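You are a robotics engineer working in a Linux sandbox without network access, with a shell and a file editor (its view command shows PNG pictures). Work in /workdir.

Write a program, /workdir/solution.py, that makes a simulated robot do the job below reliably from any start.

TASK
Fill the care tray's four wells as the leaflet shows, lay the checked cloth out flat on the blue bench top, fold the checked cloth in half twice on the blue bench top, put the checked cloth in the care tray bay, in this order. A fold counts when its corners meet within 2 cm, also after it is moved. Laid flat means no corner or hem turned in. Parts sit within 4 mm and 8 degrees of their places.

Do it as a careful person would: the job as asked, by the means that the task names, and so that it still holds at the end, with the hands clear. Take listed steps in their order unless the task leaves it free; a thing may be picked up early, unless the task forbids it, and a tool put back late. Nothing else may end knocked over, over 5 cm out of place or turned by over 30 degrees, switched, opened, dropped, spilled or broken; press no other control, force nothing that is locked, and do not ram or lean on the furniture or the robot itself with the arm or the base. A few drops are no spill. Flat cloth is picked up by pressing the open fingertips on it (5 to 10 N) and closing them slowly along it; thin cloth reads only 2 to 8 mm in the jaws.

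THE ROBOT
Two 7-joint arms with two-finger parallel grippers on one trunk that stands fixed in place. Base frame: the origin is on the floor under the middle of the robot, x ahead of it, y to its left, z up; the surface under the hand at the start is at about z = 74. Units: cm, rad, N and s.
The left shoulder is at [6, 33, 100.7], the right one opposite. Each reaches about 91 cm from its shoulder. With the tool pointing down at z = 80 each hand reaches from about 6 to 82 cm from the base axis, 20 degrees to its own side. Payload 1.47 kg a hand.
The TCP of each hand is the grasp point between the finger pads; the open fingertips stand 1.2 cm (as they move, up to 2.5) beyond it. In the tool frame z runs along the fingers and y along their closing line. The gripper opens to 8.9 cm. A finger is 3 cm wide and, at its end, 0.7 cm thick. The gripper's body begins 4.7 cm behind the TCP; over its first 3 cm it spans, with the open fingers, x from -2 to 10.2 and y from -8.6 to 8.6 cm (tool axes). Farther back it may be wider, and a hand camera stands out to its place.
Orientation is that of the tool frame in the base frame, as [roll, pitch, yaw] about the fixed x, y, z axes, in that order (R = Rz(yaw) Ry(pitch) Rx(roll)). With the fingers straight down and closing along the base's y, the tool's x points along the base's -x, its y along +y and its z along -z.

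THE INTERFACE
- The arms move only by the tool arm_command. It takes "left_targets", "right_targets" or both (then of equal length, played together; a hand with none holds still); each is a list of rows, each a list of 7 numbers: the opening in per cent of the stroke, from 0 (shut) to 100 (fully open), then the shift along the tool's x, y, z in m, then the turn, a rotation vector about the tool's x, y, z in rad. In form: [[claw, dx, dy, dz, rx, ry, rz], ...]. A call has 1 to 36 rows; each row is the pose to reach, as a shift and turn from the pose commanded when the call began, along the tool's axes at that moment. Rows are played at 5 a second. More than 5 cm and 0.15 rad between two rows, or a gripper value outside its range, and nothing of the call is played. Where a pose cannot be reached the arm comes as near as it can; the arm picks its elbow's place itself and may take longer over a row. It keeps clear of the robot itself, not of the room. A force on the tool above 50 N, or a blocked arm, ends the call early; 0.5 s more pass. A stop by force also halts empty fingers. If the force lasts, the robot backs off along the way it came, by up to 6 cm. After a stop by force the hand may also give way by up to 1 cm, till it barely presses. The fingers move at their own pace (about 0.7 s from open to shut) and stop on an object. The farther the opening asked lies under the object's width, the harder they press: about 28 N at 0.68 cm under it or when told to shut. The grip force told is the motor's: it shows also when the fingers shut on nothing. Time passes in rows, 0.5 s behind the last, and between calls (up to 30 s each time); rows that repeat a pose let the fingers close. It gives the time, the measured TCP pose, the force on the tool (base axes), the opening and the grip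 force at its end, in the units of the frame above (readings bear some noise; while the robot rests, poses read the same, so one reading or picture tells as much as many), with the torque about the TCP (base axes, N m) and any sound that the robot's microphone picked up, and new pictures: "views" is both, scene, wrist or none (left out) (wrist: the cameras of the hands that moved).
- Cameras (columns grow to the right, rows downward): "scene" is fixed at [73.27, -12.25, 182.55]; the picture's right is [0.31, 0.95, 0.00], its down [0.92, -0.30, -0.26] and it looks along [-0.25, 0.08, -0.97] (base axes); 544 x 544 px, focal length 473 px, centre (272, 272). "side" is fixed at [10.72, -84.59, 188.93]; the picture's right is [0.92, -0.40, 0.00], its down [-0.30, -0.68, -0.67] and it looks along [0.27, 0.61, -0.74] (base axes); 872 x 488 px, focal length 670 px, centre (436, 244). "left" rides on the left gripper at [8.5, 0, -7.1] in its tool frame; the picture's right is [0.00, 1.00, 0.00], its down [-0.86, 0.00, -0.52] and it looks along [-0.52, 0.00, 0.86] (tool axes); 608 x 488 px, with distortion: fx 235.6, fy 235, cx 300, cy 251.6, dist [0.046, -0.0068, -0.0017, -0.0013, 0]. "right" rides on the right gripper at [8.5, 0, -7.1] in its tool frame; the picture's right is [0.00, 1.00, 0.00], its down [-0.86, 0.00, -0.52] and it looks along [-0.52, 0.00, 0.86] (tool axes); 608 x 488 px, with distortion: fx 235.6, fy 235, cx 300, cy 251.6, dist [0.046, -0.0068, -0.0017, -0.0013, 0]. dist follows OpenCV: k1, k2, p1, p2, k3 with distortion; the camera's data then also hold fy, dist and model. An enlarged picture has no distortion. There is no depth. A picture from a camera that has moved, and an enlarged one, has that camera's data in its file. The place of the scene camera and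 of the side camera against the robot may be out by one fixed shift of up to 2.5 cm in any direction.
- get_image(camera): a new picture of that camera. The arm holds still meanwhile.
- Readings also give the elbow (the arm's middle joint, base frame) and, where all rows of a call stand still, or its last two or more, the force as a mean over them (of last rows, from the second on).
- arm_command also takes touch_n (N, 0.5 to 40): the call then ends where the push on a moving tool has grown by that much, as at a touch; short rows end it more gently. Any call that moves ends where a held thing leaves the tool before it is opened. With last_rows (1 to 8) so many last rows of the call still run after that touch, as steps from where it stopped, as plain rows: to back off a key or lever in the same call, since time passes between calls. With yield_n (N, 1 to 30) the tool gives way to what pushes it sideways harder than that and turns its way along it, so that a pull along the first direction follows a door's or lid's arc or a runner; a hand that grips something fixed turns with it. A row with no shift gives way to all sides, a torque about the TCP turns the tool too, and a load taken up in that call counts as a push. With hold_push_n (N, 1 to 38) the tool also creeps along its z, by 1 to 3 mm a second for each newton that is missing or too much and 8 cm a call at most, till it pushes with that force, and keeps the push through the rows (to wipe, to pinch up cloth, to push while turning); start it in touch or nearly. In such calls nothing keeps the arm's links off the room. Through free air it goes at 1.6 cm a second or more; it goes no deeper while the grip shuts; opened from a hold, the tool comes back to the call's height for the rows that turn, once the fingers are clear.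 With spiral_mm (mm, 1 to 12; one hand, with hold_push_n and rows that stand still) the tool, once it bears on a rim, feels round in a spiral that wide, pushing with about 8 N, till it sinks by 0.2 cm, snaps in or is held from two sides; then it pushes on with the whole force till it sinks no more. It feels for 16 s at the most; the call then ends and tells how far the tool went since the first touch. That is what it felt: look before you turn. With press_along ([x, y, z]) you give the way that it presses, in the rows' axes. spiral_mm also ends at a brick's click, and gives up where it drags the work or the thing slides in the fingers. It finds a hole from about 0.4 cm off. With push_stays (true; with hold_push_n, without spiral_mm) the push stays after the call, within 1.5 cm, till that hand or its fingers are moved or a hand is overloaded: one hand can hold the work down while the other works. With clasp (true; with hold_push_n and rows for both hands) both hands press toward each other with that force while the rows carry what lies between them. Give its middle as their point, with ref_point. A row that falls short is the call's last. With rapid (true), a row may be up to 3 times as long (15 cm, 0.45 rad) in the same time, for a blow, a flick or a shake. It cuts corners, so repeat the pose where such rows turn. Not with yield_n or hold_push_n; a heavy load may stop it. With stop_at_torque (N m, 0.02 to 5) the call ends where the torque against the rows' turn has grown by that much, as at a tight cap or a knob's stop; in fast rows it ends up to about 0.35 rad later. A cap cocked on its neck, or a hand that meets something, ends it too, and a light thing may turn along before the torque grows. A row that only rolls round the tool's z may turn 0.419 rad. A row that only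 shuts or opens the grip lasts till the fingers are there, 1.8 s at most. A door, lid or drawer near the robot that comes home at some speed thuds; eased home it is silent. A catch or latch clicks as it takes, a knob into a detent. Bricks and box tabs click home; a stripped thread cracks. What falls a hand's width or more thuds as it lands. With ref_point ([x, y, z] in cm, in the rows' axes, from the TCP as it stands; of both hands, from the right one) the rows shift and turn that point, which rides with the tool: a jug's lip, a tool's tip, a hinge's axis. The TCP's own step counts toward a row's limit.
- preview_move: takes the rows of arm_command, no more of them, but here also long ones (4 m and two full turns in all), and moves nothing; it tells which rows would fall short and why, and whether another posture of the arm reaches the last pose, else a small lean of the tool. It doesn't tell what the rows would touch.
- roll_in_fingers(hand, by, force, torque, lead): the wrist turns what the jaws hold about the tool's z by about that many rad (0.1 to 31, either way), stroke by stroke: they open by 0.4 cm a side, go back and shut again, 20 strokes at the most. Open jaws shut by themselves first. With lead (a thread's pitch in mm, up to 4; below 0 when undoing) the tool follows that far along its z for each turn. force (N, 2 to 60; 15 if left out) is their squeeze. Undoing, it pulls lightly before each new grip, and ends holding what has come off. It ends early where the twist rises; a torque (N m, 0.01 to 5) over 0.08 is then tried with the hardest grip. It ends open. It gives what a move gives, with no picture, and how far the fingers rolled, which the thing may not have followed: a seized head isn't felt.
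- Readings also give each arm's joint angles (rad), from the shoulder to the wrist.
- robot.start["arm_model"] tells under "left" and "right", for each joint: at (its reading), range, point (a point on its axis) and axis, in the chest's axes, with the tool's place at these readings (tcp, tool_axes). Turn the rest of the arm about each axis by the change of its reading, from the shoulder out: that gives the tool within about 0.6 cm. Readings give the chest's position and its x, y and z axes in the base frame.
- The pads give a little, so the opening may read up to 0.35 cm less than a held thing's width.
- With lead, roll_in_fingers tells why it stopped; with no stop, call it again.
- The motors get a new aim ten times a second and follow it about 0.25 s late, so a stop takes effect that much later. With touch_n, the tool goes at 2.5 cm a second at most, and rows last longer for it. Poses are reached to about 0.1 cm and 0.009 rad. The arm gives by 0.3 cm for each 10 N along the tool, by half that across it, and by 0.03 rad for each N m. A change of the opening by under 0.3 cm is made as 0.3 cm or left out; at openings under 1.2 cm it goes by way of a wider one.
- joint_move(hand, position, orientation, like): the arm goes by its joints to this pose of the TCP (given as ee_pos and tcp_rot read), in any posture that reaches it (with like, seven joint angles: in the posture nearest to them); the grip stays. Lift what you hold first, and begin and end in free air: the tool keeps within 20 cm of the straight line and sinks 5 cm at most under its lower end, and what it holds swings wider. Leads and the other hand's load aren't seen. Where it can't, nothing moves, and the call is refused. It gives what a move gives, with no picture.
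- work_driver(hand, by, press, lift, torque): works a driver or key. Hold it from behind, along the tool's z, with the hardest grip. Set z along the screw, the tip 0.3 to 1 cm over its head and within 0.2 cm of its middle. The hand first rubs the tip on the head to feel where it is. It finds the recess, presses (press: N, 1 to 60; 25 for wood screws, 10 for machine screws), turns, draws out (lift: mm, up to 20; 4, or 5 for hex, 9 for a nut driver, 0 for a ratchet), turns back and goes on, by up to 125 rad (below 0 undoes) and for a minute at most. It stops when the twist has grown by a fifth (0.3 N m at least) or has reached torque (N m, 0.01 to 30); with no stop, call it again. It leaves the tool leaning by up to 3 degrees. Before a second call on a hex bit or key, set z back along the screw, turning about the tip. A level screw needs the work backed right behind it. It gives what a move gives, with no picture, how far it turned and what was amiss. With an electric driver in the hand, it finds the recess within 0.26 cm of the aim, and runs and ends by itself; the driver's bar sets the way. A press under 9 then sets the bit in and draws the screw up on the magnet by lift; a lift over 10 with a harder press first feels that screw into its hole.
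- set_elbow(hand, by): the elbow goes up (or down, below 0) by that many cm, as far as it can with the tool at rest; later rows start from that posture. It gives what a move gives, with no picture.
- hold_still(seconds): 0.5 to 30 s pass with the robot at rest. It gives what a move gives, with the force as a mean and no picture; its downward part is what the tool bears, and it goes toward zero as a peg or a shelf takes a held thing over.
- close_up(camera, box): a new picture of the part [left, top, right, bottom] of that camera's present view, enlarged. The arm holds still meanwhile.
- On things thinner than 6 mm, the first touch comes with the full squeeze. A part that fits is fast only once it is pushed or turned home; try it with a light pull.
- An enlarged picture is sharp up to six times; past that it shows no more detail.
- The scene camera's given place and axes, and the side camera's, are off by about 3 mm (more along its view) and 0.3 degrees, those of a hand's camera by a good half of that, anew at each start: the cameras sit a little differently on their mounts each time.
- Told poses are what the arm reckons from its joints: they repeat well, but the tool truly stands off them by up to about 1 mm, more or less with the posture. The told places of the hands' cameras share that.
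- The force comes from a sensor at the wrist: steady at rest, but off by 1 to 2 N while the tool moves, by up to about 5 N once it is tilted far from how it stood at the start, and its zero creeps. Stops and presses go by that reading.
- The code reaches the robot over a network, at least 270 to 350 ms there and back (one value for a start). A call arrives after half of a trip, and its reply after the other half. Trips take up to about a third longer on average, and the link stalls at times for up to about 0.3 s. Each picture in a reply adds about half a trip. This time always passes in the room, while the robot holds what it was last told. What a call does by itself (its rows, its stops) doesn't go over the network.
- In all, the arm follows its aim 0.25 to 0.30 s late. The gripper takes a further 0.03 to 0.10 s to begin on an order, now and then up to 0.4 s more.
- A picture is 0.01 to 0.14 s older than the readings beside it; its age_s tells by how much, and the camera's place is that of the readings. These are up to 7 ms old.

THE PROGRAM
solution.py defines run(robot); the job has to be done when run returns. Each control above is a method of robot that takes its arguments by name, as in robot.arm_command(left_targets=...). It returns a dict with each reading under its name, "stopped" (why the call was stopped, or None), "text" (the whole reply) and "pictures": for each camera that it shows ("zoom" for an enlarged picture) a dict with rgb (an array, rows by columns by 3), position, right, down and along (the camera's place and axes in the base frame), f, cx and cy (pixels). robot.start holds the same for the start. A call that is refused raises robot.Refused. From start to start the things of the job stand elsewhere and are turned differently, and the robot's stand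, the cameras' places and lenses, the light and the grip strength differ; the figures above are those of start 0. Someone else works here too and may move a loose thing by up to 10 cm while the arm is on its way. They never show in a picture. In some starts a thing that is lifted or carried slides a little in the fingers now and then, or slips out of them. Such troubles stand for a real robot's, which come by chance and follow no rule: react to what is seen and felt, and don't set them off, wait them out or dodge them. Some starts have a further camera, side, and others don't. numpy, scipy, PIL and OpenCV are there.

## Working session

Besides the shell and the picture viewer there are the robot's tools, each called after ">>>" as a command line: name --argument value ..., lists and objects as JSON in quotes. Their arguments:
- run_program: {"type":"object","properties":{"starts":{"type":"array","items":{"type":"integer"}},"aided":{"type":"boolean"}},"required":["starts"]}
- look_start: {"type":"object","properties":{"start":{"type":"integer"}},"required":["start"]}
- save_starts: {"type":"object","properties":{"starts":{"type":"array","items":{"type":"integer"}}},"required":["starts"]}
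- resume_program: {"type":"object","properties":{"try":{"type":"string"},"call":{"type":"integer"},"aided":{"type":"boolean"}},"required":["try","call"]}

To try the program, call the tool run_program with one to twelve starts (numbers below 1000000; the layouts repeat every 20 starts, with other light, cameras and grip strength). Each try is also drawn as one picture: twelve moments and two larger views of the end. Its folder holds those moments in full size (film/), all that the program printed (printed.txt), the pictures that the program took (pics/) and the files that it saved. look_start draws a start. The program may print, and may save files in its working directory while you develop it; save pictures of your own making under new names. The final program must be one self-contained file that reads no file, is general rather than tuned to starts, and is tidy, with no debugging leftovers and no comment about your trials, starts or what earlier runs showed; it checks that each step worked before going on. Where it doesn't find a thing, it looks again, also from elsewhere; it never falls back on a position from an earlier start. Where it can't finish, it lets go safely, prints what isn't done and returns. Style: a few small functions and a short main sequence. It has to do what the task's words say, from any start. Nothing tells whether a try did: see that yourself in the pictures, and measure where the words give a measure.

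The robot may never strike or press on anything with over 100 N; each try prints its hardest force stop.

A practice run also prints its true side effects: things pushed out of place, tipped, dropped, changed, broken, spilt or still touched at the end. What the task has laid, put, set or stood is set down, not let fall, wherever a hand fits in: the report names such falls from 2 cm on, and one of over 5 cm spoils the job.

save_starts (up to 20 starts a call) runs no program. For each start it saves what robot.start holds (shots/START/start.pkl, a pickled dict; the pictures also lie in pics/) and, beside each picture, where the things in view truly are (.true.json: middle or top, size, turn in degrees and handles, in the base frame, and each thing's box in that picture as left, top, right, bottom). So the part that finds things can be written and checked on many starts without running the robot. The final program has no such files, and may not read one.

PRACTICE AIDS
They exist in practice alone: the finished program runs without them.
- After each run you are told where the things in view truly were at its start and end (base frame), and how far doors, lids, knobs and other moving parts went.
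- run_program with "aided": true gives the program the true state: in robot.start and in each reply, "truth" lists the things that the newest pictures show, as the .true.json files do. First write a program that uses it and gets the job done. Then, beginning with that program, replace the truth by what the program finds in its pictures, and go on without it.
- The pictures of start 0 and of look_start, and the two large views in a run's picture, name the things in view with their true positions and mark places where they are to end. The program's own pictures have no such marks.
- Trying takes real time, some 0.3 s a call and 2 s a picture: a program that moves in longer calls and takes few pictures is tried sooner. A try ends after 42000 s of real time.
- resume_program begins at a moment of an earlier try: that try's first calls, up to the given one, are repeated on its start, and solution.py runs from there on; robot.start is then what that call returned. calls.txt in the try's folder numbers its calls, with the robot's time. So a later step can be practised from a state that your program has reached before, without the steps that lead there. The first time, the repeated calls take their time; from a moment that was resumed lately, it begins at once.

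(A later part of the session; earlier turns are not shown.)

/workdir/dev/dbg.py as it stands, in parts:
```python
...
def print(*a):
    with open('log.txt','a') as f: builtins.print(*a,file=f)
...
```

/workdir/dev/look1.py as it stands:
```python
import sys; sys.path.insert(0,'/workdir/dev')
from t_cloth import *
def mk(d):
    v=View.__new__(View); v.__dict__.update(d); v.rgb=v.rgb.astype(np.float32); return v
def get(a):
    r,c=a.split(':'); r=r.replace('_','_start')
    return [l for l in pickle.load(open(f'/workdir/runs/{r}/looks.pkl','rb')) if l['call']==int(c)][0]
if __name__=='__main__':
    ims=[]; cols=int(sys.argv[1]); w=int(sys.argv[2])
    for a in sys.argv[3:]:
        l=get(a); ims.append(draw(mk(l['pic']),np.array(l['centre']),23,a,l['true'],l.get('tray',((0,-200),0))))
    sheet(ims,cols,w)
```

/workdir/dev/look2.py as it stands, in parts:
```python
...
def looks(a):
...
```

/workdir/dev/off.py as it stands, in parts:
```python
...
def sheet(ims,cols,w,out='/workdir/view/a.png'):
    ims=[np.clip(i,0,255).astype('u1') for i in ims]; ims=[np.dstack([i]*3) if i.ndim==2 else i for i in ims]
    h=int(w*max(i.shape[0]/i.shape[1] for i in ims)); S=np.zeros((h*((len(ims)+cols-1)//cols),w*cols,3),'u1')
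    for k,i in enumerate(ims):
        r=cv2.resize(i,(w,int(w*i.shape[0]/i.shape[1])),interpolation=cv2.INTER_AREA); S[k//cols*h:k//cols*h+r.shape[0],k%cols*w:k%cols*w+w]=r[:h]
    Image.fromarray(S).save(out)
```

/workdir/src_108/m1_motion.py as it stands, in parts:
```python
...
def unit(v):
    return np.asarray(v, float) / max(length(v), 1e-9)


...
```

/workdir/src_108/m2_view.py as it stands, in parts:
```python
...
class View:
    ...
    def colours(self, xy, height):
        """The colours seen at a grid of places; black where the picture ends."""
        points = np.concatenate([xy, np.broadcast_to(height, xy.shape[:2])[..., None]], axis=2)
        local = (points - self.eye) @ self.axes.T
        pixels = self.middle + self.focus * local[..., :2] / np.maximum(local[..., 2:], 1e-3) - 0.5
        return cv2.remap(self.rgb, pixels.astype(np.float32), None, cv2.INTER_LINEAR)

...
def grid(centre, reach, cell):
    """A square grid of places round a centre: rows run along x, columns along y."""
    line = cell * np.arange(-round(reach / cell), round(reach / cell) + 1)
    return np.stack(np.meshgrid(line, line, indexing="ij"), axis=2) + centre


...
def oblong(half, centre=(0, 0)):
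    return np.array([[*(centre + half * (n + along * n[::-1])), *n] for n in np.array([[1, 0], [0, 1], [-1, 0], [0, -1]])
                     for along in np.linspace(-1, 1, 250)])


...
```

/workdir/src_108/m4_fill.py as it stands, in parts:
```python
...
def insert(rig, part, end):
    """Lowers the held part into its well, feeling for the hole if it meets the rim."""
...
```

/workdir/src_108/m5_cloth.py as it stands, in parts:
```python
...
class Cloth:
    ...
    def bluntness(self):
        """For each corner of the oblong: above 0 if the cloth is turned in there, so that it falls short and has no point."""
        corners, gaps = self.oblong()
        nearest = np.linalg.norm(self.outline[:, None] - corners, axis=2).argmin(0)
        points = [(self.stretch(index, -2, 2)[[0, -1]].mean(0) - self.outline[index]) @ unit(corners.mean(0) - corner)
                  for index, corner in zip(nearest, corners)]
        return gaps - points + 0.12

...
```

>>> run_program --starts '[172,173,174,175,176,177,198,179,160,169,162,168]'

```text
start 172: the program ran to its end; ended at 1422 s after 566 calls; force stops 0; side effects: none; picture: runs/108_start172/film.png
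truly, at the start (base frame, cm): flax oil bottle middle [68.7, -9.5, 78.9], turned 19.0 degrees; wax tin middle [58.5, 9.5, 75.7], turned 89.0 degrees; scouring salt jar middle [51.5, 5.1, 77.5], turned -132.0 degrees; pot brush middle [69.7, -21.5, 77.5], turned 146.0 degrees; checked cloth middle [61.8, 43.9, 75.7], its own corners [[56.5, 47.3, 74.1], [48.9, 40.7, 74.7], [69.8, 44.6, 74.1], [68.5, 54.7, 74.1]], 31% lying open; blue bench top top [63.0, 10.0, 74.0], turned -90.0 degrees; care tray bay top [43.5, -23.0, 74.6], turned -90.0 degrees; care tray middle [46.6, -23.0, 75.4], turned -90.0 degrees; leaflet middle [85.9, -20.0, 87.3], turned -90.0 degrees
truly, at the end (base frame, cm): flax oil bottle middle [57.4, -14.6, 80.3], turned 18.0 degrees; wax tin middle [57.5, -20.3, 77.1], turned 10.0 degrees; scouring salt jar middle [57.4, -25.8, 78.9], turned -132.0 degrees; pot brush middle [57.5, -31.1, 78.9], turned 145.0 degrees; checked cloth middle [43.8, -23.0, 75.0], its own corners [[52.1, -15.5, 75.8], [51.2, -14.8, 75.3], [51.7, -15.1, 75.3], [51.6, -15.3, 75.1]], 26% lying open; blue bench top top [63.0, 10.0, 74.0], turned -90.0 degrees; care tray bay top [43.5, -23.0, 74.6], turned -90.0 degrees; care tray middle [46.6, -23.0, 75.4], turned -90.0 degrees
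Done: the wells are filled and the folded cloth lies in the bay.

start 173: the program ran to its end; ended at 2038 s after 804 calls; force stops 0; side effects: none; picture: runs/108_start173/film.png
truly, at the start (base frame, cm): flax oil bottle middle [73.5, -32.8, 78.9], turned -6.0 degrees; wax tin middle [67.4, -1.1, 75.7], turned -171.0 degrees; scouring salt jar middle [57.5, 4.4, 77.5], turned -148.0 degrees; pot brush middle [74.3, -18.9, 77.5], turned -163.0 degrees; checked cloth middle [59.9, 40.5, 75.8], its own corners [[54.8, 44.2, 74.1], [47.3, 38.9, 74.8], [66.5, 37.4, 74.1], [67.5, 50.1, 74.2]], 29% lying open; blue bench top top [68.0, 10.0, 74.0], turned -90.0 degrees; care tray bay top [48.5, -23.0, 74.6], turned -90.0 degrees; pizza box lid flap middle [55.0, -94.5, 74.1], turned to 0.0 degrees (shut 90.0, open 0.0)
truly, at the end (base frame, cm): flax oil bottle middle [62.5, -14.6, 80.3], turned -7.0 degrees; wax tin middle [62.5, -20.3, 77.1], turned 151.0 degrees; scouring salt jar middle [62.5, -25.8, 78.9], turned -144.0 degrees; pot brush middle [62.5, -31.1, 78.9], turned -165.0 degrees; checked cloth middle [48.2, -22.6, 75.1], its own corners [[55.7, -14.0, 74.9], [55.7, -14.4, 74.7], [55.8, -14.3, 75.4], [55.3, -14.3, 75.6]], 26% lying open; blue bench top top [68.0, 10.0, 74.0], turned -90.0 degrees; care tray bay top [48.5, -23.0, 74.6], turned -90.0 degrees; care tray middle [51.6, -23.0, 75.4], turned -90.0 degrees
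truly, parts that move: pizza box lid flap turns from 90 (shut) to 0 (open) degrees: 0 at the start, 0 to 0 on the way, 0 at the end
Done: the wells are filled and the folded cloth lies in the bay.

start 174: the program ran to its end; ended at 981 s after 401 calls; force stops 0; side effects: none; picture: runs/108_start174/film.png
truly, at the start (base frame, cm): flax oil bottle middle [65.8, -35.6, 78.9], turned -26.0 degrees; wax tin middle [60.5, -18.3, 75.7], turned -52.0 degrees; scouring salt jar middle [64.8, -49.4, 77.5], turned 51.0 degrees; pot brush middle [66.2, -27.4, 77.5], turned -119.0 degrees; checked cloth middle [49.0, 21.6, 75.9], its own corners [[45.1, 26.1, 74.1], [38.6, 19.4, 75.3], [56.1, 23.6, 74.1], [57.4, 30.6, 74.2]], 24% lying open; blue bench top top [58.0, -5.0, 74.0], turned -90.0 degrees; care tray bay top [38.5, -38.0, 74.6], turned -90.0 degrees; care tray middle [41.6, -38.0, 75.4], turned -90.0 degrees
truly, at the end (base frame, cm): flax oil bottle middle [52.5, -29.8, 80.3], turned 16.0 degrees; wax tin middle [52.6, -35.3, 77.1], turned 153.0 degrees; scouring salt jar middle [52.6, -40.8, 78.9], turned 57.0 degrees; pot brush middle [52.6, -46.2, 78.9], turned 15.0 degrees; checked cloth middle [38.1, -37.8, 75.0], its own corners [[30.2, -29.8, 75.9], [30.3, -29.3, 74.8], [30.6, -29.4, 74.8], [30.5, -29.8, 74.7]], 27% lying open; blue bench top top [58.0, -5.0, 74.0], turned -90.0 degrees; care tray bay top [38.6, -38.0, 74.6], turned -90.0 degrees; care tray middle [41.6, -38.0, 75.4], turned -90.0 degrees
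Done: the wells are filled and the folded cloth lies in the bay.

start 175: the program ran to its end; ended at 711 s after 287 calls; force stops 0; side effects: none; picture: runs/108_start175/film.png
truly, at the start (base frame, cm): flax oil bottle middle [71.7, -16.9, 78.9], turned -38.0 degrees; wax tin middle [71.6, 1.9, 75.7], turned -160.0 degrees; scouring salt jar middle [73.5, -24.1, 77.5], turned -94.0 degrees; pot brush middle [73.0, -32.9, 77.5], turned -25.0 degrees; checked cloth middle [54.7, 46.0, 75.8], its own corners [[47.7, 47.4, 74.1], [45.6, 38.4, 74.8], [60.8, 50.8, 74.1], [57.3, 58.5, 74.3]], 27% lying open; blue bench top top [68.0, 10.0, 74.0], turned -90.0 degrees; care tray bay top [48.5, -23.0, 74.6], turned -90.0 degrees; pizza box lid flap middle [55.0, -94.5, 74.1], turned to 0.0 degrees (shut 90.0, open 0.0)
truly, at the end (base frame, cm): flax oil bottle middle [62.5, -14.6, 80.3], turned -42.0 degrees; wax tin middle [62.6, -20.1, 77.1], turned -114.0 degrees; scouring salt jar middle [62.6, -25.7, 78.9], turned -91.0 degrees; pot brush middle [62.4, -30.9, 78.9], turned -26.0 degrees; checked cloth middle [48.3, -22.4, 75.0], its own corners [[55.9, -13.9, 74.8], [55.5, -13.7, 74.9], [55.7, -13.8, 75.0], [56.0, -14.4, 74.7]], 26% lying open; blue bench top top [68.0, 10.0, 74.0], turned -90.0 degrees; care tray bay top [48.6, -22.9, 74.6], turned -90.0 degrees; care tray middle [51.7, -22.9, 75.4], turned -90.0 degrees
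truly, parts that move: pizza box lid flap turns from 90 (shut) to 0 (open) degrees: 0 at the start, 0 to 0 on the way, 0 at the end
Done: the wells are filled and the folded cloth lies in the bay.

start 176: the program ran to its end; ended at 808 s after 337 calls; force stops 0; side effects: none; picture: runs/108_start176/film.png
truly, at the start (base frame, cm): flax oil bottle middle [62.7, -53.4, 78.9], turned -92.0 degrees; wax tin middle [70.2, -21.3, 75.7], turned -35.0 degrees; scouring salt jar middle [73.4, -40.7, 77.5], turned 75.0 degrees; pot brush middle [71.9, -33.2, 77.5], turned 45.0 degrees; checked cloth middle [55.4, 29.1, 75.6], its own corners [[51.5, 32.3, 74.1], [43.6, 29.0, 75.2], [61.8, 28.1, 74.1], [64.4, 37.7, 74.3]], 27% lying open; blue bench top top [68.0, -5.0, 74.0], turned -90.0 degrees; care tray bay top [48.5, -38.0, 74.6], turned -90.0 degrees; care tray middle [51.6, -38.0, 75.4], turned -90.0 degrees
truly, at the end (base frame, cm): flax oil bottle middle [62.5, -29.8, 80.3], turned -96.0 degrees; wax tin middle [62.5, -35.4, 77.1], turned -125.0 degrees; scouring salt jar middle [62.5, -41.0, 78.9], turned 71.0 degrees; pot brush middle [62.4, -46.2, 78.9], turned 35.0 degrees; checked cloth middle [48.5, -38.4, 75.0], its own corners [[56.1, -30.4, 75.2], [56.1, -30.5, 75.0], [56.5, -30.8, 75.4], [56.4, -30.2, 75.5]], 25% lying open; blue bench top top [68.0, -5.0, 74.0], turned -90.0 degrees; care tray bay top [48.5, -38.0, 74.6], turned -90.0 degrees; care tray middle [51.6, -38.0, 75.4], turned -90.0 degrees
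Done: the wells are filled and the folded cloth lies in the bay.

start 177: the program ran to its end; ended at 1232 s after 489 calls; force stops 0; side effects: none; picture: runs/108_start177/film.png
truly, at the start (base frame, cm): flax oil bottle middle [67.9, -46.8, 78.9], turned -32.0 degrees; wax tin middle [68.1, -21.4, 75.7], turned -21.0 degrees; scouring salt jar middle [67.8, -31.3, 77.5], turned -122.0 degrees; pot brush middle [67.3, -1.7, 77.5], turned -2.0 degrees; checked cloth middle [48.3, 26.1, 75.8], its own corners [[45.8, 30.2, 74.1], [37.9, 27.8, 75.6], [54.4, 24.2, 74.1], [57.2, 31.8, 74.1]], 24% lying open; blue bench top top [63.0, 0.0, 74.0], turned -90.0 degrees; care tray bay top [43.5, -33.0, 74.6], turned -90.0 degrees
truly, at the end (base frame, cm): flax oil bottle middle [57.4, -24.6, 80.3], turned -28.0 degrees; wax tin middle [57.4, -30.3, 77.1], turned -20.0 degrees; scouring salt jar middle [57.4, -35.9, 78.9], turned -124.0 degrees; pot brush middle [57.4, -41.2, 78.9], turned 1.0 degrees; checked cloth middle [43.6, -32.5, 75.0], its own corners [[52.1, -25.0, 75.1], [51.7, -24.8, 75.0], [51.7, -24.6, 74.9], [51.6, -25.0, 74.7]], 27% lying open; blue bench top top [63.0, 0.0, 74.0], turned -90.0 degrees; care tray bay top [43.5, -33.0, 74.6], turned -90.0 degrees; care tray middle [46.6, -33.0, 75.4], turned -90.0 degrees
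Done: the wells are filled and the folded cloth lies in the bay.

start 198: the program ran to its end; ended at 1351 s after 549 calls; force stops 0; side effects: none; picture: runs/108_start198/film.png
truly, at the start (base frame, cm): flax oil bottle middle [55.9, -57.5, 78.9], turned 161.0 degrees; wax tin middle [53.2, -23.1, 75.7], turned 21.0 degrees; scouring salt jar middle [59.1, -49.4, 77.5], turned -178.0 degrees; pot brush middle [61.5, -9.0, 77.5], turned -175.0 degrees; checked cloth middle [41.6, 27.5, 75.8], its own corners [[38.5, 32.4, 74.1], [30.9, 29.7, 75.2], [48.1, 27.5, 74.9], [52.6, 33.6, 74.1]], 25% lying open; blue bench top top [53.0, -10.0, 74.0], turned -90.0 degrees; care tray bay top [33.6, -43.0, 74.6], turned -90.0 degrees; care tray middle [36.6, -43.0, 75.4], turned -90.0 degrees; leaflet middle [75.7, -46.7, 87.3], turned -90.0 degrees
truly, at the end (base frame, cm): flax oil bottle middle [47.5, -34.8, 80.3], turned 147.0 degrees; wax tin middle [47.5, -40.2, 77.1], turned -21.0 degrees; scouring salt jar middle [47.5, -45.8, 78.9], turned 179.0 degrees; pot brush middle [47.5, -51.2, 78.9], turned -178.0 degrees; checked cloth middle [33.2, -42.6, 75.0], its own corners [[25.7, -34.2, 74.8], [25.9, -34.3, 75.8], [25.3, -34.6, 74.7], [26.0, -34.4, 74.8]], 26% lying open; blue bench top top [53.0, -10.0, 74.0], turned -90.0 degrees; care tray bay top [33.6, -43.0, 74.6], turned -90.0 degrees; care tray middle [36.6, -43.0, 75.4], turned -90.0 degrees; leaflet middle [75.7, -46.7, 87.3], turned -90.0 degrees
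Done: the wells are filled and the folded cloth lies in the bay.

start 179: the program ran to its end; ended at 639 s after 278 calls; force stops 0; side effects: none; picture: runs/108_start179/film.png
truly, at the start (base frame, cm): flax oil bottle middle [61.1, -17.9, 78.9], turned -168.0 degrees; wax tin middle [51.5, 2.6, 75.7], turned -166.0 degrees; scouring salt jar middle [61.1, -25.7, 77.5], turned 122.0 degrees; pot brush middle [60.5, -9.2, 77.5], turned 4.0 degrees; checked cloth middle [50.3, 42.5, 75.8], its own corners [[46.0, 46.9, 74.1], [38.4, 42.2, 75.3], [55.3, 41.6, 74.1], [60.0, 50.5, 74.6]], 26% lying open; blue bench top top [58.0, 10.0, 74.0], turned -90.0 degrees; care tray bay top [38.6, -23.0, 74.6], turned -90.0 degrees
truly, at the end (base frame, cm): flax oil bottle middle [52.4, -14.7, 80.3], turned -163.0 degrees; wax tin middle [52.4, -20.2, 77.1], turned -144.0 degrees; scouring salt jar middle [52.5, -25.8, 78.9], turned 123.0 degrees; pot brush middle [52.5, -31.3, 78.9], turned -80.0 degrees; checked cloth middle [38.4, -23.0, 75.0], its own corners [[46.8, -15.1, 75.5], [46.7, -15.0, 75.2], [46.1, -15.2, 74.9], [46.1, -15.1, 74.7]], 27% lying open; blue bench top top [58.0, 10.0, 74.0], turned -90.0 degrees; care tray bay top [38.6, -23.0, 74.6], turned -90.0 degrees; care tray middle [41.6, -23.0, 75.4], turned -90.0 degrees
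Done: the wells are filled and the folded cloth lies in the bay.

start 160: the program ran to its end; ended at 2856 s after 1091 calls; force stops 0; side effects: none; picture: runs/108_start160/film.png
truly, at the start (base frame, cm): flax oil bottle middle [57.7, -36.8, 78.9], turned -12.0 degrees; wax tin middle [56.4, -3.4, 75.7], turned 177.0 degrees; scouring salt jar middle [47.9, -3.6, 77.5], turned -53.0 degrees; pot brush middle [53.1, -12.7, 77.5], turned 180.0 degrees; checked cloth middle [46.1, 40.6, 75.6], its own corners [[41.1, 45.5, 74.1], [33.6, 39.7, 74.9], [54.0, 40.8, 74.1], [52.5, 50.4, 74.1]], 29% lying open; blue bench top top [53.0, 5.0, 74.0], turned -90.0 degrees; care tray bay top [33.5, -28.0, 74.6], turned -90.0 degrees; care tray middle [36.6, -28.0, 75.4], turned -90.0 degrees; leaflet middle [75.8, -27.3, 87.3], turned -89.0 degrees
truly, at the end (base frame, cm): flax oil bottle middle [47.3, -19.7, 80.3], turned -8.0 degrees; wax tin middle [47.3, -25.3, 77.1], turned -67.0 degrees; scouring salt jar middle [47.3, -30.9, 78.9], turned -50.0 degrees; pot brush middle [47.3, -36.1, 78.9], turned 64.0 degrees; checked cloth middle [33.5, -27.8, 75.0], its own corners [[41.9, -20.0, 75.5], [41.2, -21.1, 76.4], [42.2, -20.9, 74.7], [41.6, -20.5, 75.2]], 26% lying open; blue bench top top [53.0, 5.0, 74.0], turned -90.0 degrees; care tray bay top [33.3, -28.0, 74.6], turned -90.0 degrees; care tray middle [36.4, -28.0, 75.4], turned -90.0 degrees; leaflet middle [75.8, -27.3, 87.3], turned -89.0 degrees
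Done: the wells are filled and the folded cloth lies in the bay.

start 169: the program ran to its end; ended at 565 s after 228 calls; force stops 0; side effects: none; picture: runs/108_start169/film.png
truly, at the start (base frame, cm): flax oil bottle middle [70.5, -28.9, 78.9], turned -106.0 degrees; wax tin middle [72.2, -10.5, 75.7], turned -6.0 degrees; scouring salt jar middle [61.4, -11.1, 77.5], turned -177.0 degrees; pot brush middle [69.2, -43.8, 77.5], turned 105.0 degrees; checked cloth middle [55.7, 36.2, 75.7], its own corners [[48.5, 40.3, 74.1], [44.8, 31.4, 75.0], [59.8, 41.4, 77.7], [57.6, 47.1, 74.1]], 23% lying open; blue bench top top [68.0, 5.0, 74.0], turned -90.0 degrees; care tray bay top [48.5, -28.0, 74.6], turned -90.0 degrees; care tray middle [51.6, -28.0, 75.4], turned -90.0 degrees
truly, at the end (base frame, cm): flax oil bottle middle [63.0, -19.8, 80.3], turned -41.0 degrees; wax tin middle [62.7, -25.5, 77.1], turned 133.0 degrees; scouring salt jar middle [62.5, -31.2, 78.9], turned 42.0 degrees; pot brush middle [62.3, -36.3, 78.9], turned 105.0 degrees; checked cloth middle [48.6, -27.4, 75.0], its own corners [[57.1, -20.1, 75.8], [57.0, -19.5, 75.4], [56.8, -19.5, 74.9], [56.7, -19.9, 74.7]], 27% lying open; blue bench top top [68.0, 5.0, 74.0], turned -90.0 degrees; care tray bay top [48.8, -27.6, 74.6], turned -92.0 degrees; care tray middle [51.8, -27.7, 75.4], turned -92.0 degrees
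Done: the wells are filled and the folded cloth lies in the bay.

start 162: the program ran to its end; ended at 623 s after 262 calls; force stops 0; side effects: none; picture: runs/108_start162/film.png
truly, at the start (base frame, cm): flax oil bottle middle [59.7, -39.8, 78.9], turned 18.0 degrees; wax tin middle [56.9, 8.3, 75.7], turned 19.0 degrees; scouring salt jar middle [65.5, -24.8, 77.5], turned 177.0 degrees; pot brush middle [59.8, -3.4, 77.5], turned -91.0 degrees; checked cloth middle [58.6, 44.3, 75.7], its own corners [[53.2, 51.0, 74.1], [46.3, 44.6, 75.2], [68.2, 44.4, 74.1], [64.5, 54.7, 74.1]], 28% lying open; blue bench top top [63.0, 10.0, 74.0], turned -90.0 degrees; care tray bay top [43.5, -23.0, 74.6], turned -90.0 degrees; care tray middle [46.6, -23.0, 75.4], turned -90.0 degrees
truly, at the end (base frame, cm): flax oil bottle middle [57.5, -14.8, 80.3], turned 14.0 degrees; wax tin middle [57.5, -20.4, 77.1], turned -81.0 degrees; scouring salt jar middle [57.5, -25.8, 78.9], turned -121.0 degrees; pot brush middle [57.5, -31.2, 78.9], turned -150.0 degrees; checked cloth middle [43.4, -22.8, 75.0], its own corners [[51.2, -14.5, 74.9], [50.9, -15.1, 74.7], [51.7, -14.9, 75.1], [49.7, -16.3, 75.0]], 26% lying open; blue bench top top [63.0, 10.0, 74.0], turned -90.0 degrees; care tray bay top [43.5, -23.0, 74.6], turned -90.0 degrees; care tray middle [46.6, -23.0, 75.4], turned -90.0 degrees
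Done: the wells are filled and the folded cloth lies in the bay.

start 168: the program ran to its end; ended at 647 s after 267 calls; force stops 0; side effects: none; picture: runs/108_start168/film.png
truly, at the start (base frame, cm): flax oil bottle middle [76.1, -24.0, 78.9], turned 114.0 degrees; wax tin middle [75.5, -46.4, 75.7], turned 88.0 degrees; scouring salt jar middle [76.5, -32.6, 77.5], turned 84.0 degrees; pot brush middle [61.5, -3.1, 77.5], turned 11.0 degrees; checked cloth middle [58.5, 41.4, 75.8], its own corners [[53.7, 42.2, 74.1], [49.6, 36.0, 75.1], [64.9, 45.5, 74.1], [60.3, 53.4, 74.1]], 26% lying open; blue bench top top [73.0, 0.0, 74.0], turned -90.0 degrees; care tray bay top [53.5, -33.0, 74.6], turned -90.0 degrees
truly, at the end (base frame, cm): flax oil bottle middle [67.5, -24.8, 80.3], turned 17.0 degrees; wax tin middle [67.4, -30.1, 77.1], turned -7.0 degrees; scouring salt jar middle [67.5, -35.8, 78.9], turned -7.0 degrees; pot brush middle [67.5, -41.0, 78.9], turned 13.0 degrees; checked cloth middle [53.4, -32.6, 75.0], its own corners [[61.0, -24.2, 74.9], [60.8, -24.8, 74.7], [61.6, -24.7, 76.1], [61.1, -24.3, 75.6]], 25% lying open; blue bench top top [73.0, 0.0, 74.0], turned -90.0 degrees; care tray bay top [53.5, -33.0, 74.6], turned -90.0 degrees; care tray middle [56.6, -33.0, 75.4], turned -90.0 degrees
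Done: the wells are filled and the folded cloth lies in the bay.
```

```bash
cd /workdir && cat > dev/gaps.py <<'E'
import sys, numpy as np
from itertools import combinations
for line in sys.stdin:
    if not line.strip(): continue
    n, c = line.split(None, 1)
    c = np.array(eval(c))
    print(n, 'max 3D %.2f' % max(np.linalg.norm(a-b) for a,b in combinations(c,2)), 'max xy %.2f' % max(np.linalg.norm((a-b)[:2]) for a,b in combinations(c,2)))
E
python3 dev/gaps.py <<'E'
172 [[52.1, -15.5, 75.8], [51.2, -14.8, 75.3], [51.7, -15.1, 75.3], [51.6, -15.3, 75.1]]
173 [[55.7, -14.0, 74.9], [55.7, -14.4, 74.7], [55.8, -14.3, 75.4], [55.3, -14.3, 75.6]]
174 [[30.2, -29.8, 75.9], [30.3, -29.3, 74.8], [30.6, -29.4, 74.8], [30.5, -29.8, 74.7]]
175 [[55.9, -13.9, 74.8], [55.5, -13.7, 74.9], [55.7, -13.8, 75.0], [56.0, -14.4, 74.7]]
176 [[56.1, -30.4, 75.2], [56.1, -30.5, 75.0], [56.5, -30.8, 75.4], [56.4, -30.2, 75.5]]
177 [[52.1, -25.0, 75.1], [51.7, -24.8, 75.0], [51.7, -24.6, 74.9], [51.6, -25.0, 74.7]]
198 [[25.7, -34.2, 74.8], [25.9, -34.3, 75.8], [25.3, -34.6, 74.7], [26.0, -34.4, 74.8]]
179 [[46.8, -15.1, 75.5], [46.7, -15.0, 75.2], [46.1, -15.2, 74.9], [46.1, -15.1, 74.7]]
160 [[41.9, -20.0, 75.5], [41.2, -21.1, 76.4], [42.2, -20.9, 74.7], [41.6, -20.5, 75.2]]
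169 [[57.1, -20.1, 75.8], [57.0, -19.5, 75.4], [56.8, -19.5, 74.9], [56.7, -19.9, 74.7]]
162 [[51.2, -14.5, 74.9], [50.9, -15.1, 74.7], [51.7, -14.9, 75.1], [49.7, -16.3, 75.0]]
168 [[61.0, -24.2, 74.9], [60.8, -24.8, 74.7], [61.6, -24.7, 76.1], [61.1, -24.3, 75.6]]
E
cat dev/look2.py; ls runs/108_start162 runs/108_start162/pics | head -70
```

```text
172 max 3D 1.24 max xy 1.14
173 max 3D 0.99 max xy 0.50
174 max 3D 1.24 max xy 0.57
175 max 3D 0.88 max xy 0.86
176 max 3D 0.66 max xy 0.61
177 max 3D 0.64 max xy 0.57
198 max 3D 1.29 max xy 0.73
179 max 3D 1.06 max xy 0.71
160 max 3D 1.98 max xy 1.30
169 max 3D 1.19 max xy 0.67
162 max 3D 2.44 max xy 2.44
168 max 3D 1.62 max xy 0.81
"""looks of an unaided run: python3 dev/look2.py cols w 104_149[:a,b,c]"""
import sys; sys.path.insert(0,'/workdir/dev')
from t_cloth import *
import json,glob
from PIL import Image
B={0:(53,5),1:(53,5),2:(63,10),12:(63,10),3:(58,0),6:(58,0),7:(58,0),4:(68,10),13:(68,10),15:(68,10),5:(68,-10),8:(73,0),9:(68,5),10:(68,-5),16:(68,-5),11:(53,0),14:(58,-5),17:(63,0),18:(53,-10),19:(58,10)}
def looks(a):
    r,*c=a.split(':'); n=int(r.split('_')[1]); d='/workdir/runs/'+r.replace('_','_start'); b=np.array(B[n%20]); tray=Tray(b+(-16.4,-33),0)
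    for f in sorted(glob.glob(d+'/pics/*zoom.json'),key=lambda f:int(f.split('/')[-1].split('_')[0])):
        i=int(f.split('/')[-1].split('_')[0])
        if c and str(i) not in c[0].split(','): continue
        j=json.load(open(f)); p=np.array(j['position'])
        if p[2]>110 and not (np.linalg.norm(LOOKOUTS-p[:2],axis=1).min()<0.7 and abs(j['right'][0])<0.03):
            j['rgb']=np.array(Image.open(f[:-4]+'png').convert('RGB')); v=View(j)
            cl=Cloth(v,grid(p[:2],32,.1),tray,b[0]-34)
            if cl.share>SCRAP: yield f'{r}:{i}',v,cl,tray
if __name__=='__main__':
    ims=[]
    for a in sys.argv[3:]:
        for name,v,cl,tray in looks(a):
            ims.append(draw(v,cl.centre,23,name,np.zeros((4,3)),tuple(tray))); print(name.split(':')[1],'%.0f'%(100*cl.share),end='; ')
    sheet(ims,int(sys.argv[1]),int(sys.argv[2]))
runs/108_start162:
calls.txt
film
film.png
pics
printed.txt
solution.py

runs/108_start162/pics:
000_left.json
000_left.png
000_right.json
000_right.png
000_scene.json
000_scene.png
000_side.json
000_side.png
005_zoom.json
005_zoom.png
008_zoom.json
008_zoom.png
011_zoom.json
011_zoom.png
013_zoom.json
013_zoom.png
016_zoom.json
016_zoom.png
028_zoom.json
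028_zoom.png
030_zoom.json
030_zoom.png
032_zoom.json
032_zoom.png
035_zoom.json
035_zoom.png
047_zoom.json
047_zoom.png
049_zoom.json
049_zoom.png
052_zoom.json
052_zoom.png
054_zoom.json
054_zoom.png
066_zoom.json
066_zoom.png
069_zoom.json
069_zoom.png
071_zoom.json
071_zoom.png
073_zoom.json
073_zoom.png
076_zoom.json
076_zoom.png
078_zoom.json
078_zoom.png
088_zoom.json
088_zoom.png
091_zoom.json
091_zoom.png
093_zoom.json
093_zoom.png
095_zoom.json
095_zoom.png
098_zoom.json
098_zoom.png
100_zoom.json
100_zoom.png
111_zoom.json
111_zoom.png
113_zoom.json
```

```bash
cd /workdir && python3 dev/look2.py 4 400 108_162; cat dev/t_z.py; ls view | head
```

```text
136 27; 138 28; 158 40; 179 52; 181 52; 201 89; 213 101; 225 102; 246 53; 268 27; 270 27; 286 26; import sys; sys.path.insert(0,'/workdir/dev')
from look1 import *
ims=[]
for a in sys.argv[1:]:
    l=get(a); v=mk(l['pic']); k=l['true']; tray=Tray(np.array(l['tray'][0]),l['tray'][1]); c=np.array(l['centre']); r=11.5
    cl=Cloth(v,grid(c,20,.1),tray,0); co,g=cl.oblong()
    im=(255*(v.colours(grid(c,r,.04),0.4)/255)**0.7)[::-1,::-1].astype('u1').copy()
    px=lambda p:(int((c[1]+r-p[1])*25),int((c[0]+r-p[0])*25))
    for j,i in enumerate(np.argsort(k[:,2])): cv2.circle(im,px(k[i]),5,[(0,0,255),(0,255,0),(255,255,0),(255,0,255)][j],2)
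    cv2.putText(im,a+' m%.1f'%spatial.distance.pdist(k).max()+' z'+str((np.sort(k[:,2])-74).round(1)),(3,560),0,.65,(255,255,0),2)
    cv2.putText(im,str(np.linalg.norm(co-np.roll(co,1,0),axis=1).round(1)),(3,535),0,.65,(255,255,0),2)
    ims.append(im)
sheet(ims,4,480)
a.png
scenes0.png
scenes1.png
scenes2.png
scenes3.png
tuck.pkl
```

View /workdir/view/a.png

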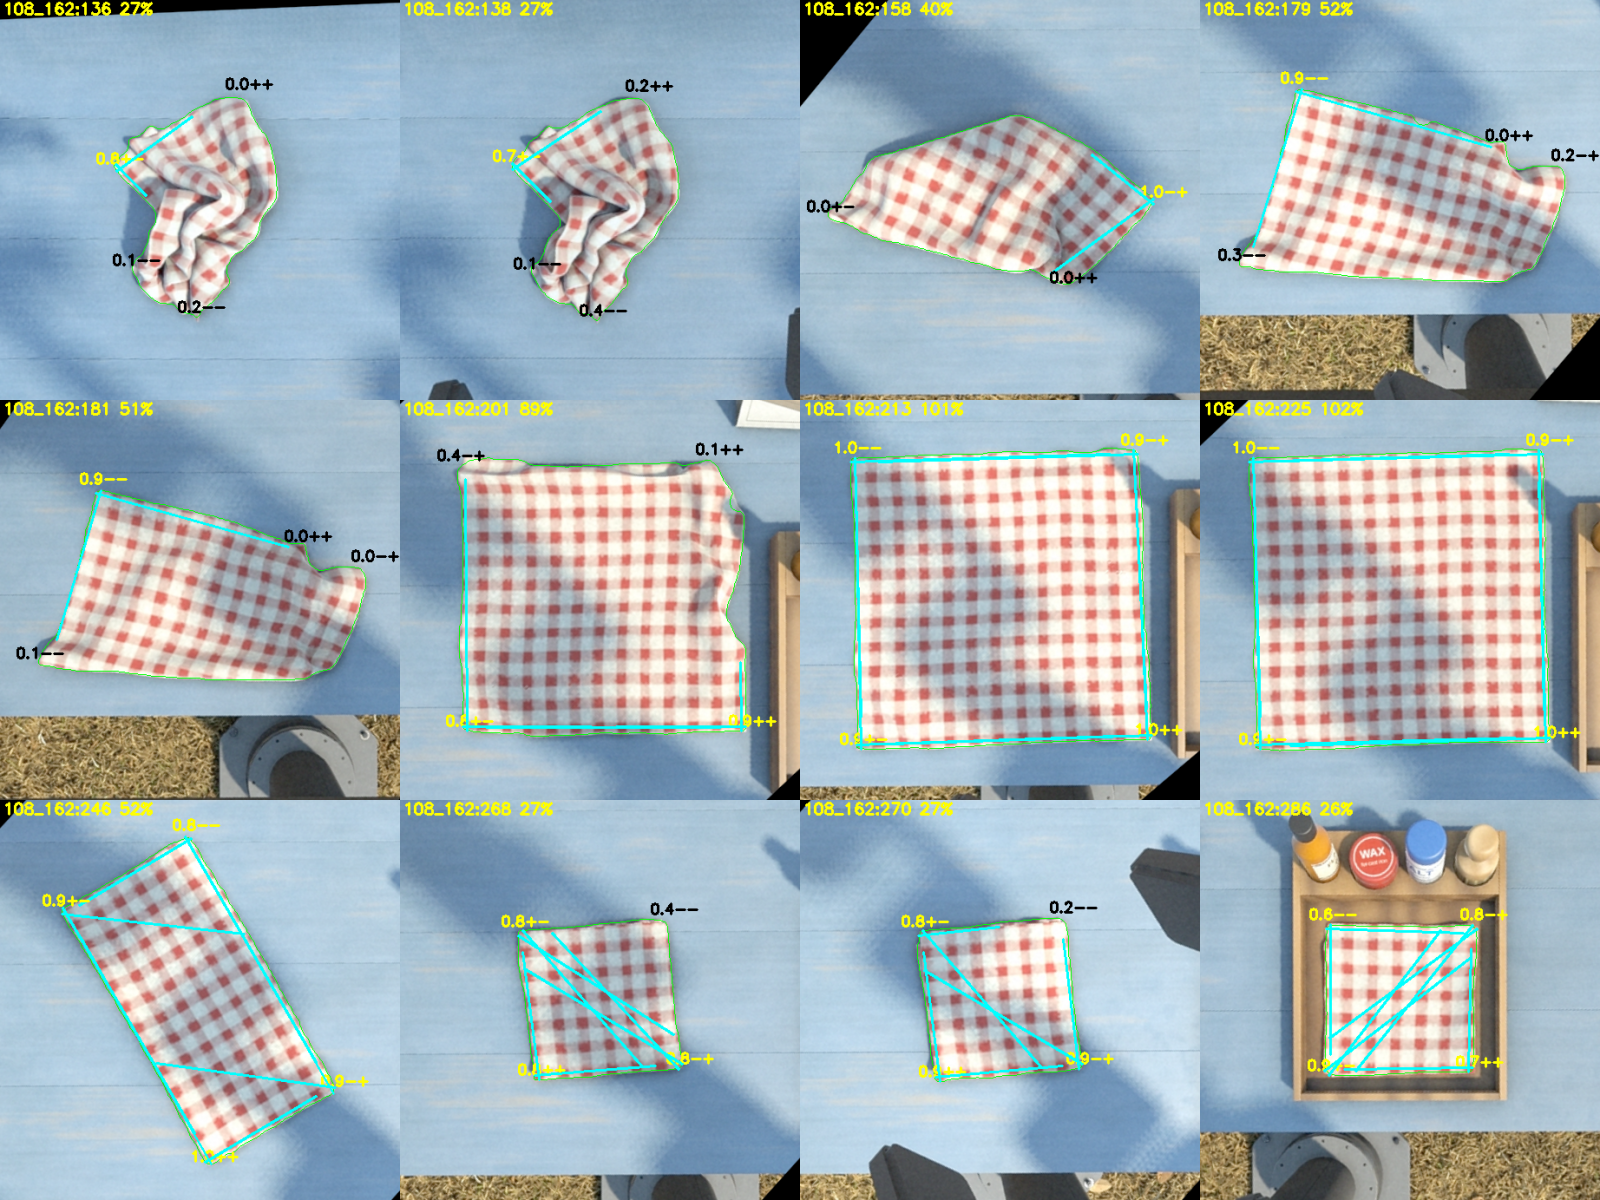

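```bash
cd /workdir && cat > dev/t_z2.py <<'E'
import sys; sys.path.insert(0,'/workdir/dev')
from look2 import *
ims=[]
for a in sys.argv[1:]:
  for name,v,cl,tray in looks(a):
    co,g=cl.oblong()
    for i in range(4):
        c=co[i]+unit(co.mean(0)-co[i])*3; r=6
        im=(255*(v.colours(grid(c,r,.03),0.3)/255)**0.8)[::-1,::-1].astype('u1').copy()
        cv2.putText(im,name+' b%.2f'%cl.bluntness()[i],(3,20),0,.65,(255,255,0),2)
        ims.append(im)
sheet(ims,4,380)
E
python3 dev/t_z2.py 108_162:213,225,246,270
```

```text
(no output)
```

View /workdir/view/a.png

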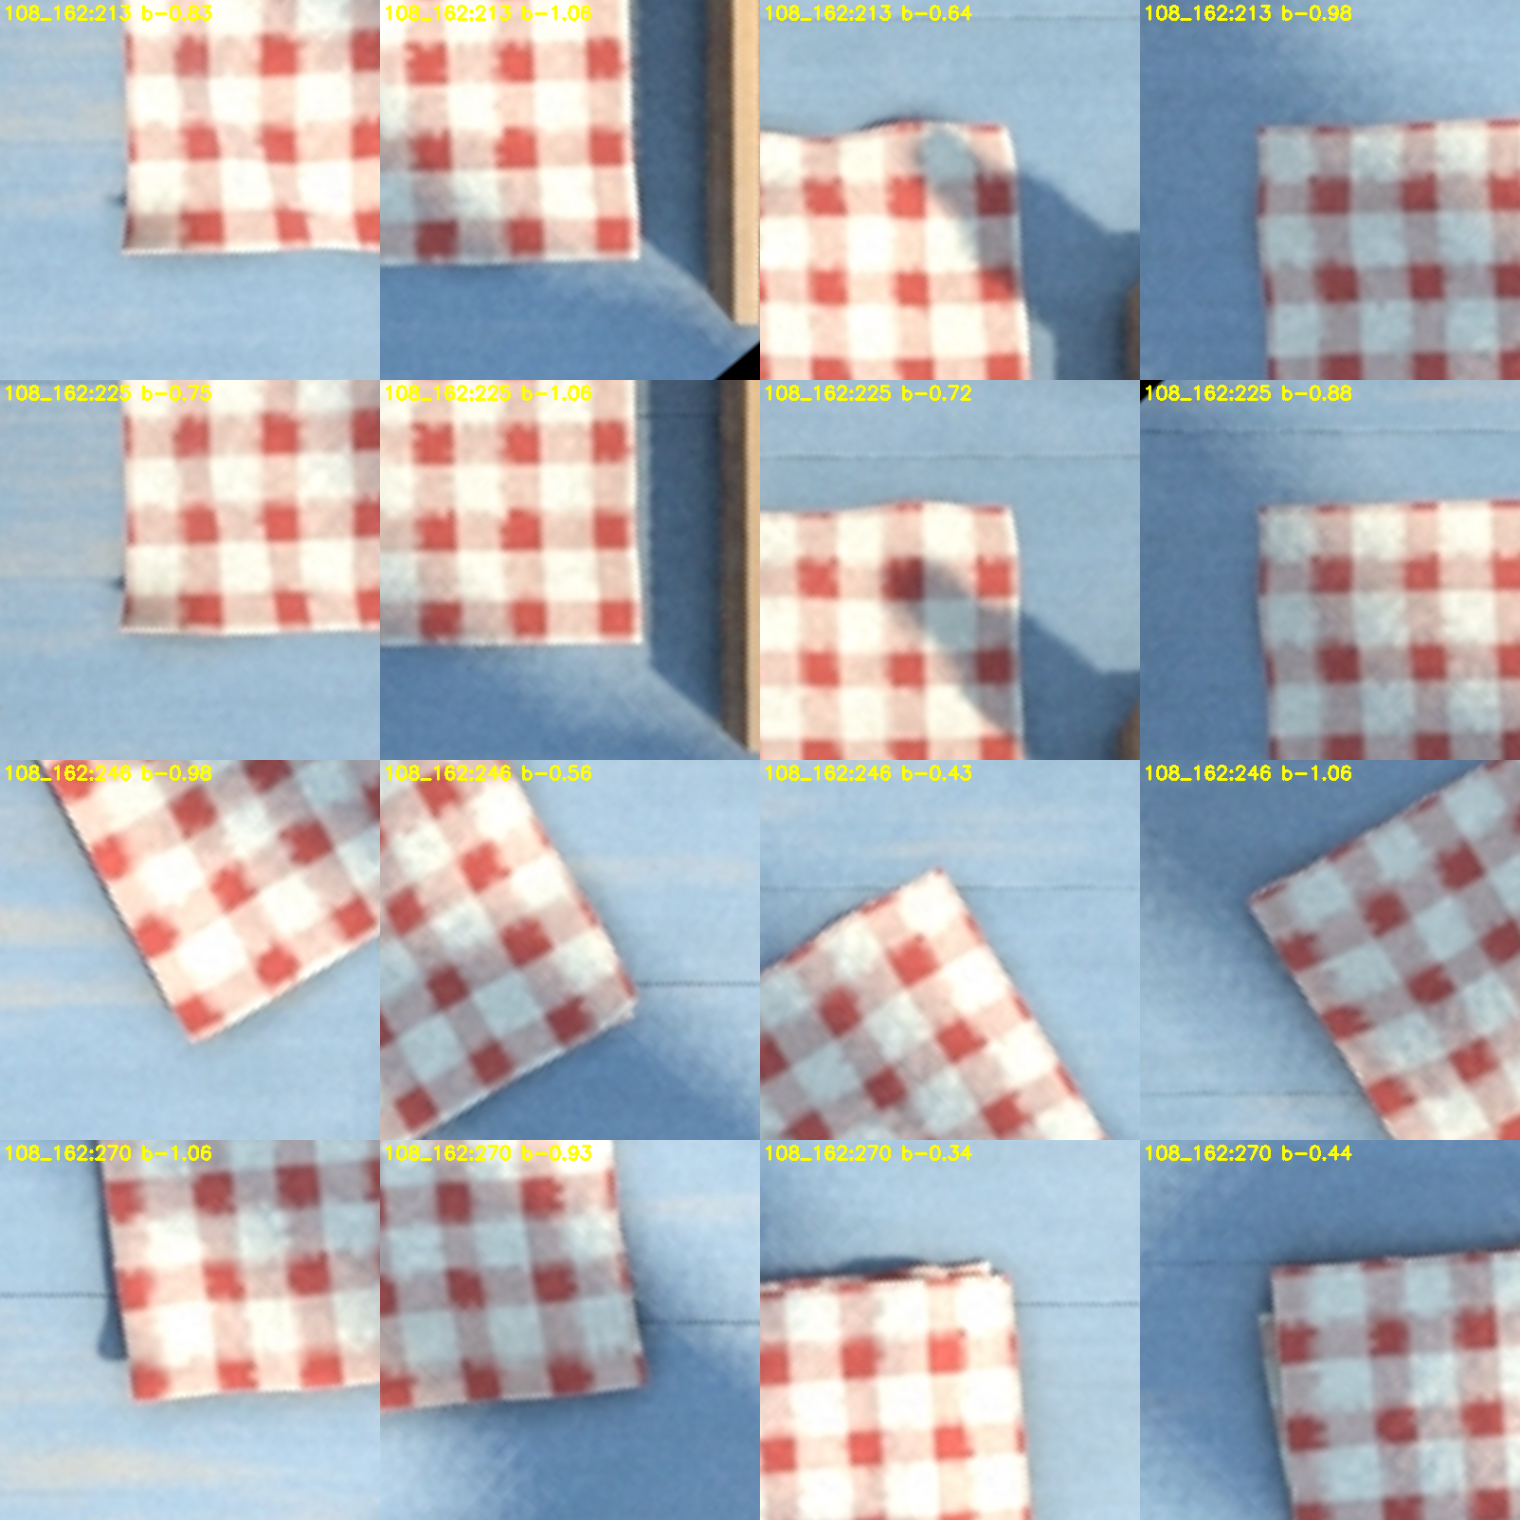

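```bash
cd /workdir && sed -n 200,265p runs/108_start162/calls.txt | cut -c1-110; cat dev/xb.sh; cat dev/x40*.py; cat dev/dbg.py; cat dev/r.py; cat mk.sh
```

```text
200 488.7 s arm_command
201 490.4 s arm_command
202 493.2 s joint_move
203 494.3 s arm_command
204 495.8 s arm_command
205 497.9 s joint_move
206 499.6 s arm_command
207 499.9 s close_up
208 501.3 s preview_move
209 506.0 s arm_command
210 507.9 s arm_command
211 509.0 s arm_command
212 511.1 s arm_command
213 516.7 s arm_command
214 518.2 s arm_command
215 520.9 s arm_command
216 523.8 s arm_command
217 527.8 s arm_command
218 529.7 s arm_command
219 533.5 s arm_command
220 535.0 s arm_command
221 536.9 s arm_command
222 538.4 s arm_command
223 543.5 s joint_move
224 544.6 s arm_command
225 546.3 s arm_command
226 550.3 s joint_move
227 551.9 s arm_command
228 552.3 s close_up
229 555.2 s joint_move
230 555.6 s close_up
231 558.0 s joint_move
232 558.4 s close_up
233 567.5 s arm_command
234 569.1 s arm_command
235 571.4 s arm_command
236 574.9 s arm_command
237 576.4 s arm_command
238 585.3 s arm_command
239 586.8 s arm_command
240 588.7 s arm_command
241 590.2 s arm_command
242 594.0 s joint_move
243 595.6 s arm_command
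244 596.0 s close_up
245 601.1 s arm_command
246 601.4 s close_up
247 603.3 s arm_command
248 603.7 s close_up
249 605.8 s arm_command
250 606.1 s close_up
251 608.2 s arm_command
252 608.6 s close_up
253 610.7 s arm_command
254 611.0 s close_up
255 613.1 s arm_command
256 613.4 s close_up
257 615.7 s arm_command
258 616.1 s close_up
259 618.0 s arm_command
260 618.3 s close_up
261 621.8 s joint_move
262 622.9 s arm_command
#!/bin/bash
cd /workdir; ./mk.sh src/m[0-7]*.py dev/dbg.py dev/r.py dev/xh.py dev/xf.py "$@"
def cc(*a): pass
def st(rig,tag):
    k=K(rig); say('\n'+tag,k[3]-[0,0,74],'partner',k[np.argsort(np.linalg.norm(k-k[3],axis=1))[1]]-k[3],'all',np.round(spatial.distance.pdist(k).max(),1))
def stroke(rig,things,corner,inward,push=5):
    hand, other = sorted(HANDS, key=lambda hand: length(corner - SHOULDER[hand][:2] - 30 * heading(0)))
    park(rig, other)
    way = np.array([spot(corner + inset * inward, height, angle_of(-inward) + 90, 0) for inset, height in ((5, 14), (5, 1.3), (1.3, 1.1), (1.3, 0))])
    way[:, 3] += best_way_round(things, hand, way, 0)[0]
    rig.move({hand: way[:2]}); rig.move({hand: way[2:3]}, step=0.7); st(rig,'swept')
    rig.move({hand: way[3:]}, step=0.3, touch_n=push); st(rig,'pressed')
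    rig.move({hand: [rig.shifted(hand, up=8)]}, step=2); st(rig,'free'); peek(rig,hand)
    rig.call('hold_still',seconds=8); st(rig,'8s')
def run(robot):
    rig,T=begin(robot); T.cloth=K(rig)[:,:2].mean(0); say(K(rig))
    cloth=look_at_cloth(rig,T); st(rig,'flat'); c,g=cloth.oblong(); say(c,g,cloth.bluntness())
    cloth,side=fold(rig,T,cloth); st(rig,'f1')
    cloth,side=fold(rig,T,cloth,side); st(rig,'f2')
    c=cloth.oblong()[0]; corner=c[np.argmin(np.linalg.norm(c-K(rig)[3,:2],axis=1))]
    stroke(rig,T,corner,unit(c.mean(0)-corner))
    cloth=look_at_cloth(rig,T); st(rig,'looked')
    stow(rig,T,cloth,side); st(rig,'bay')
# ---- debugging helpers (not part of the final program)
import builtins
def print(*a):
    with open('log.txt','a') as f: builtins.print(*a,file=f)
def say(*a):
    print(*a); builtins.print(*a,end='; ')
def err(rig,part,well):
    try:
        t=tr(rig,part.name); print('  TRUE',part.name,np.round(np.array(t['centre'][:2])-well,2),'foot',t['foot_top_z'][0],'tilt',t['tilt'],'t',rig.now['t'])
    except Exception as e: pass
_call=Rig.call
_n=[0]
def _dbg_call(self,control,**a):
    _n[0]+=1; r=_call(self,control,**a)
    if r.get('truth'): self.truth=r['truth']
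    if r.get('stopped'): print('   STOP call %d t=%s'%(_n[0],r.get('t')),r['stopped'][:90])
    sh=[k+': '+str(v)[:110] for k,v in r.items() if 'short' in k]
    if sh and control!='preview_move': print('   SHORT',sh)
    return r
Rig.call=_dbg_call
def tr(rig,name='checked cloth'):
    return [t for t in getattr(rig,'truth',None) or rig.robot.start['truth'] if t['name']==name][0]
def cc(rig,tag=''):
    if 'truth' not in rig.robot.start: return
    c=tr(rig); print('  ',tag,'t',rig.now['t'],'corners',c['own_corners'],'open',c['lies_open'],'top',c['top_z']); return np.array(c['own_corners'])[:,:2]
def info(rig,hs=HANDS,tag=''):
    for h in hs: print('  ',tag,h,np.round(rig.at(h),1).tolist(),'F',rig.now[h+'_force'],'open',rig.opening(h),'ff',rig.now[h+'_finger_force'],'q',np.round(rig.now[h+'_joint angles'],1).tolist())
def fz(rig,hs=HANDS):
    for h in hs: rig.call('close_up',camera=h,box=[200,190,400,340])
def top(rig,h,xy):
    a=bearing(h,xy)
    if not rig.move({h:[spot(np.array(xy)-10.3*heading(a),30.4,a,100,31*heading(a))]}): print('top short')
    return rig.call('close_up',camera=h,box=[130,30,470,310])['pictures']['zoom']
def mism(k):
    d=lambda i,j: length(k[i,:2]-k[j,:2])
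    return min((max(d(0,1),d(2,3)),max(d(0,3),d(1,2)))), max(d(i,j) for i in range(4) for j in range(i))
def show(rig,cloth,things):
    import pickle
    try: t=tr(rig); k=np.array(t['own_corners']); op=t['lies_open']
    except Exception: k=np.zeros((4,3)); op=None
    c,g=cloth.oblong(); m=mism(k)
    print('LOOK call',_n[0],'t',rig.now['t'],'area %.1f'%(100*cloth.share),'true',op,k.tolist(),'sides',np.linalg.norm(c-np.roll(c,1,0),axis=1).round(1),'gaps',g.round(1),'mism %.1f %.1f'%m,'blunt',cloth.bluntness().round(1),'even %.2f'%cloth.evenness())
    builtins.print('%d: %.0f%%'%(_n[0],100*cloth.share)+(' (%.1f)'%(m[1] if m[1]<5 else m[0]) if 0<m[0]<5 else ''),end=' ')
    if len(_looks)>=ROUNDS: raise Trouble('debug cap')
    _looks.append(dict(call=_n[0],true=k,pic=_last[0],centre=cloth.centre,op=op,tray=tuple(things.tray))); pickle.dump(_looks,open('looks.pkl','wb'))
_looks=[]; _last=[None]
_snap=snapshot
def snapshot(*a,**k):
    _last[0]=v=_snap(*a,**k); _last[0]=dict(v.__dict__,rgb=v.rgb.astype('u1')); return v

def folded(rig,plan):
    if 'truth' not in rig.robot.start: return
    k=np.array(tr(rig)['own_corners']); print('  FOLDED ahead/side/z',np.c_[turned(k[:,:2]-plan.middle,-plan.direction),k[:,2]-74].round(1).tolist())
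ROUNDS=36
#!/bin/bash
cat "$@" > /workdir/solution.py
```

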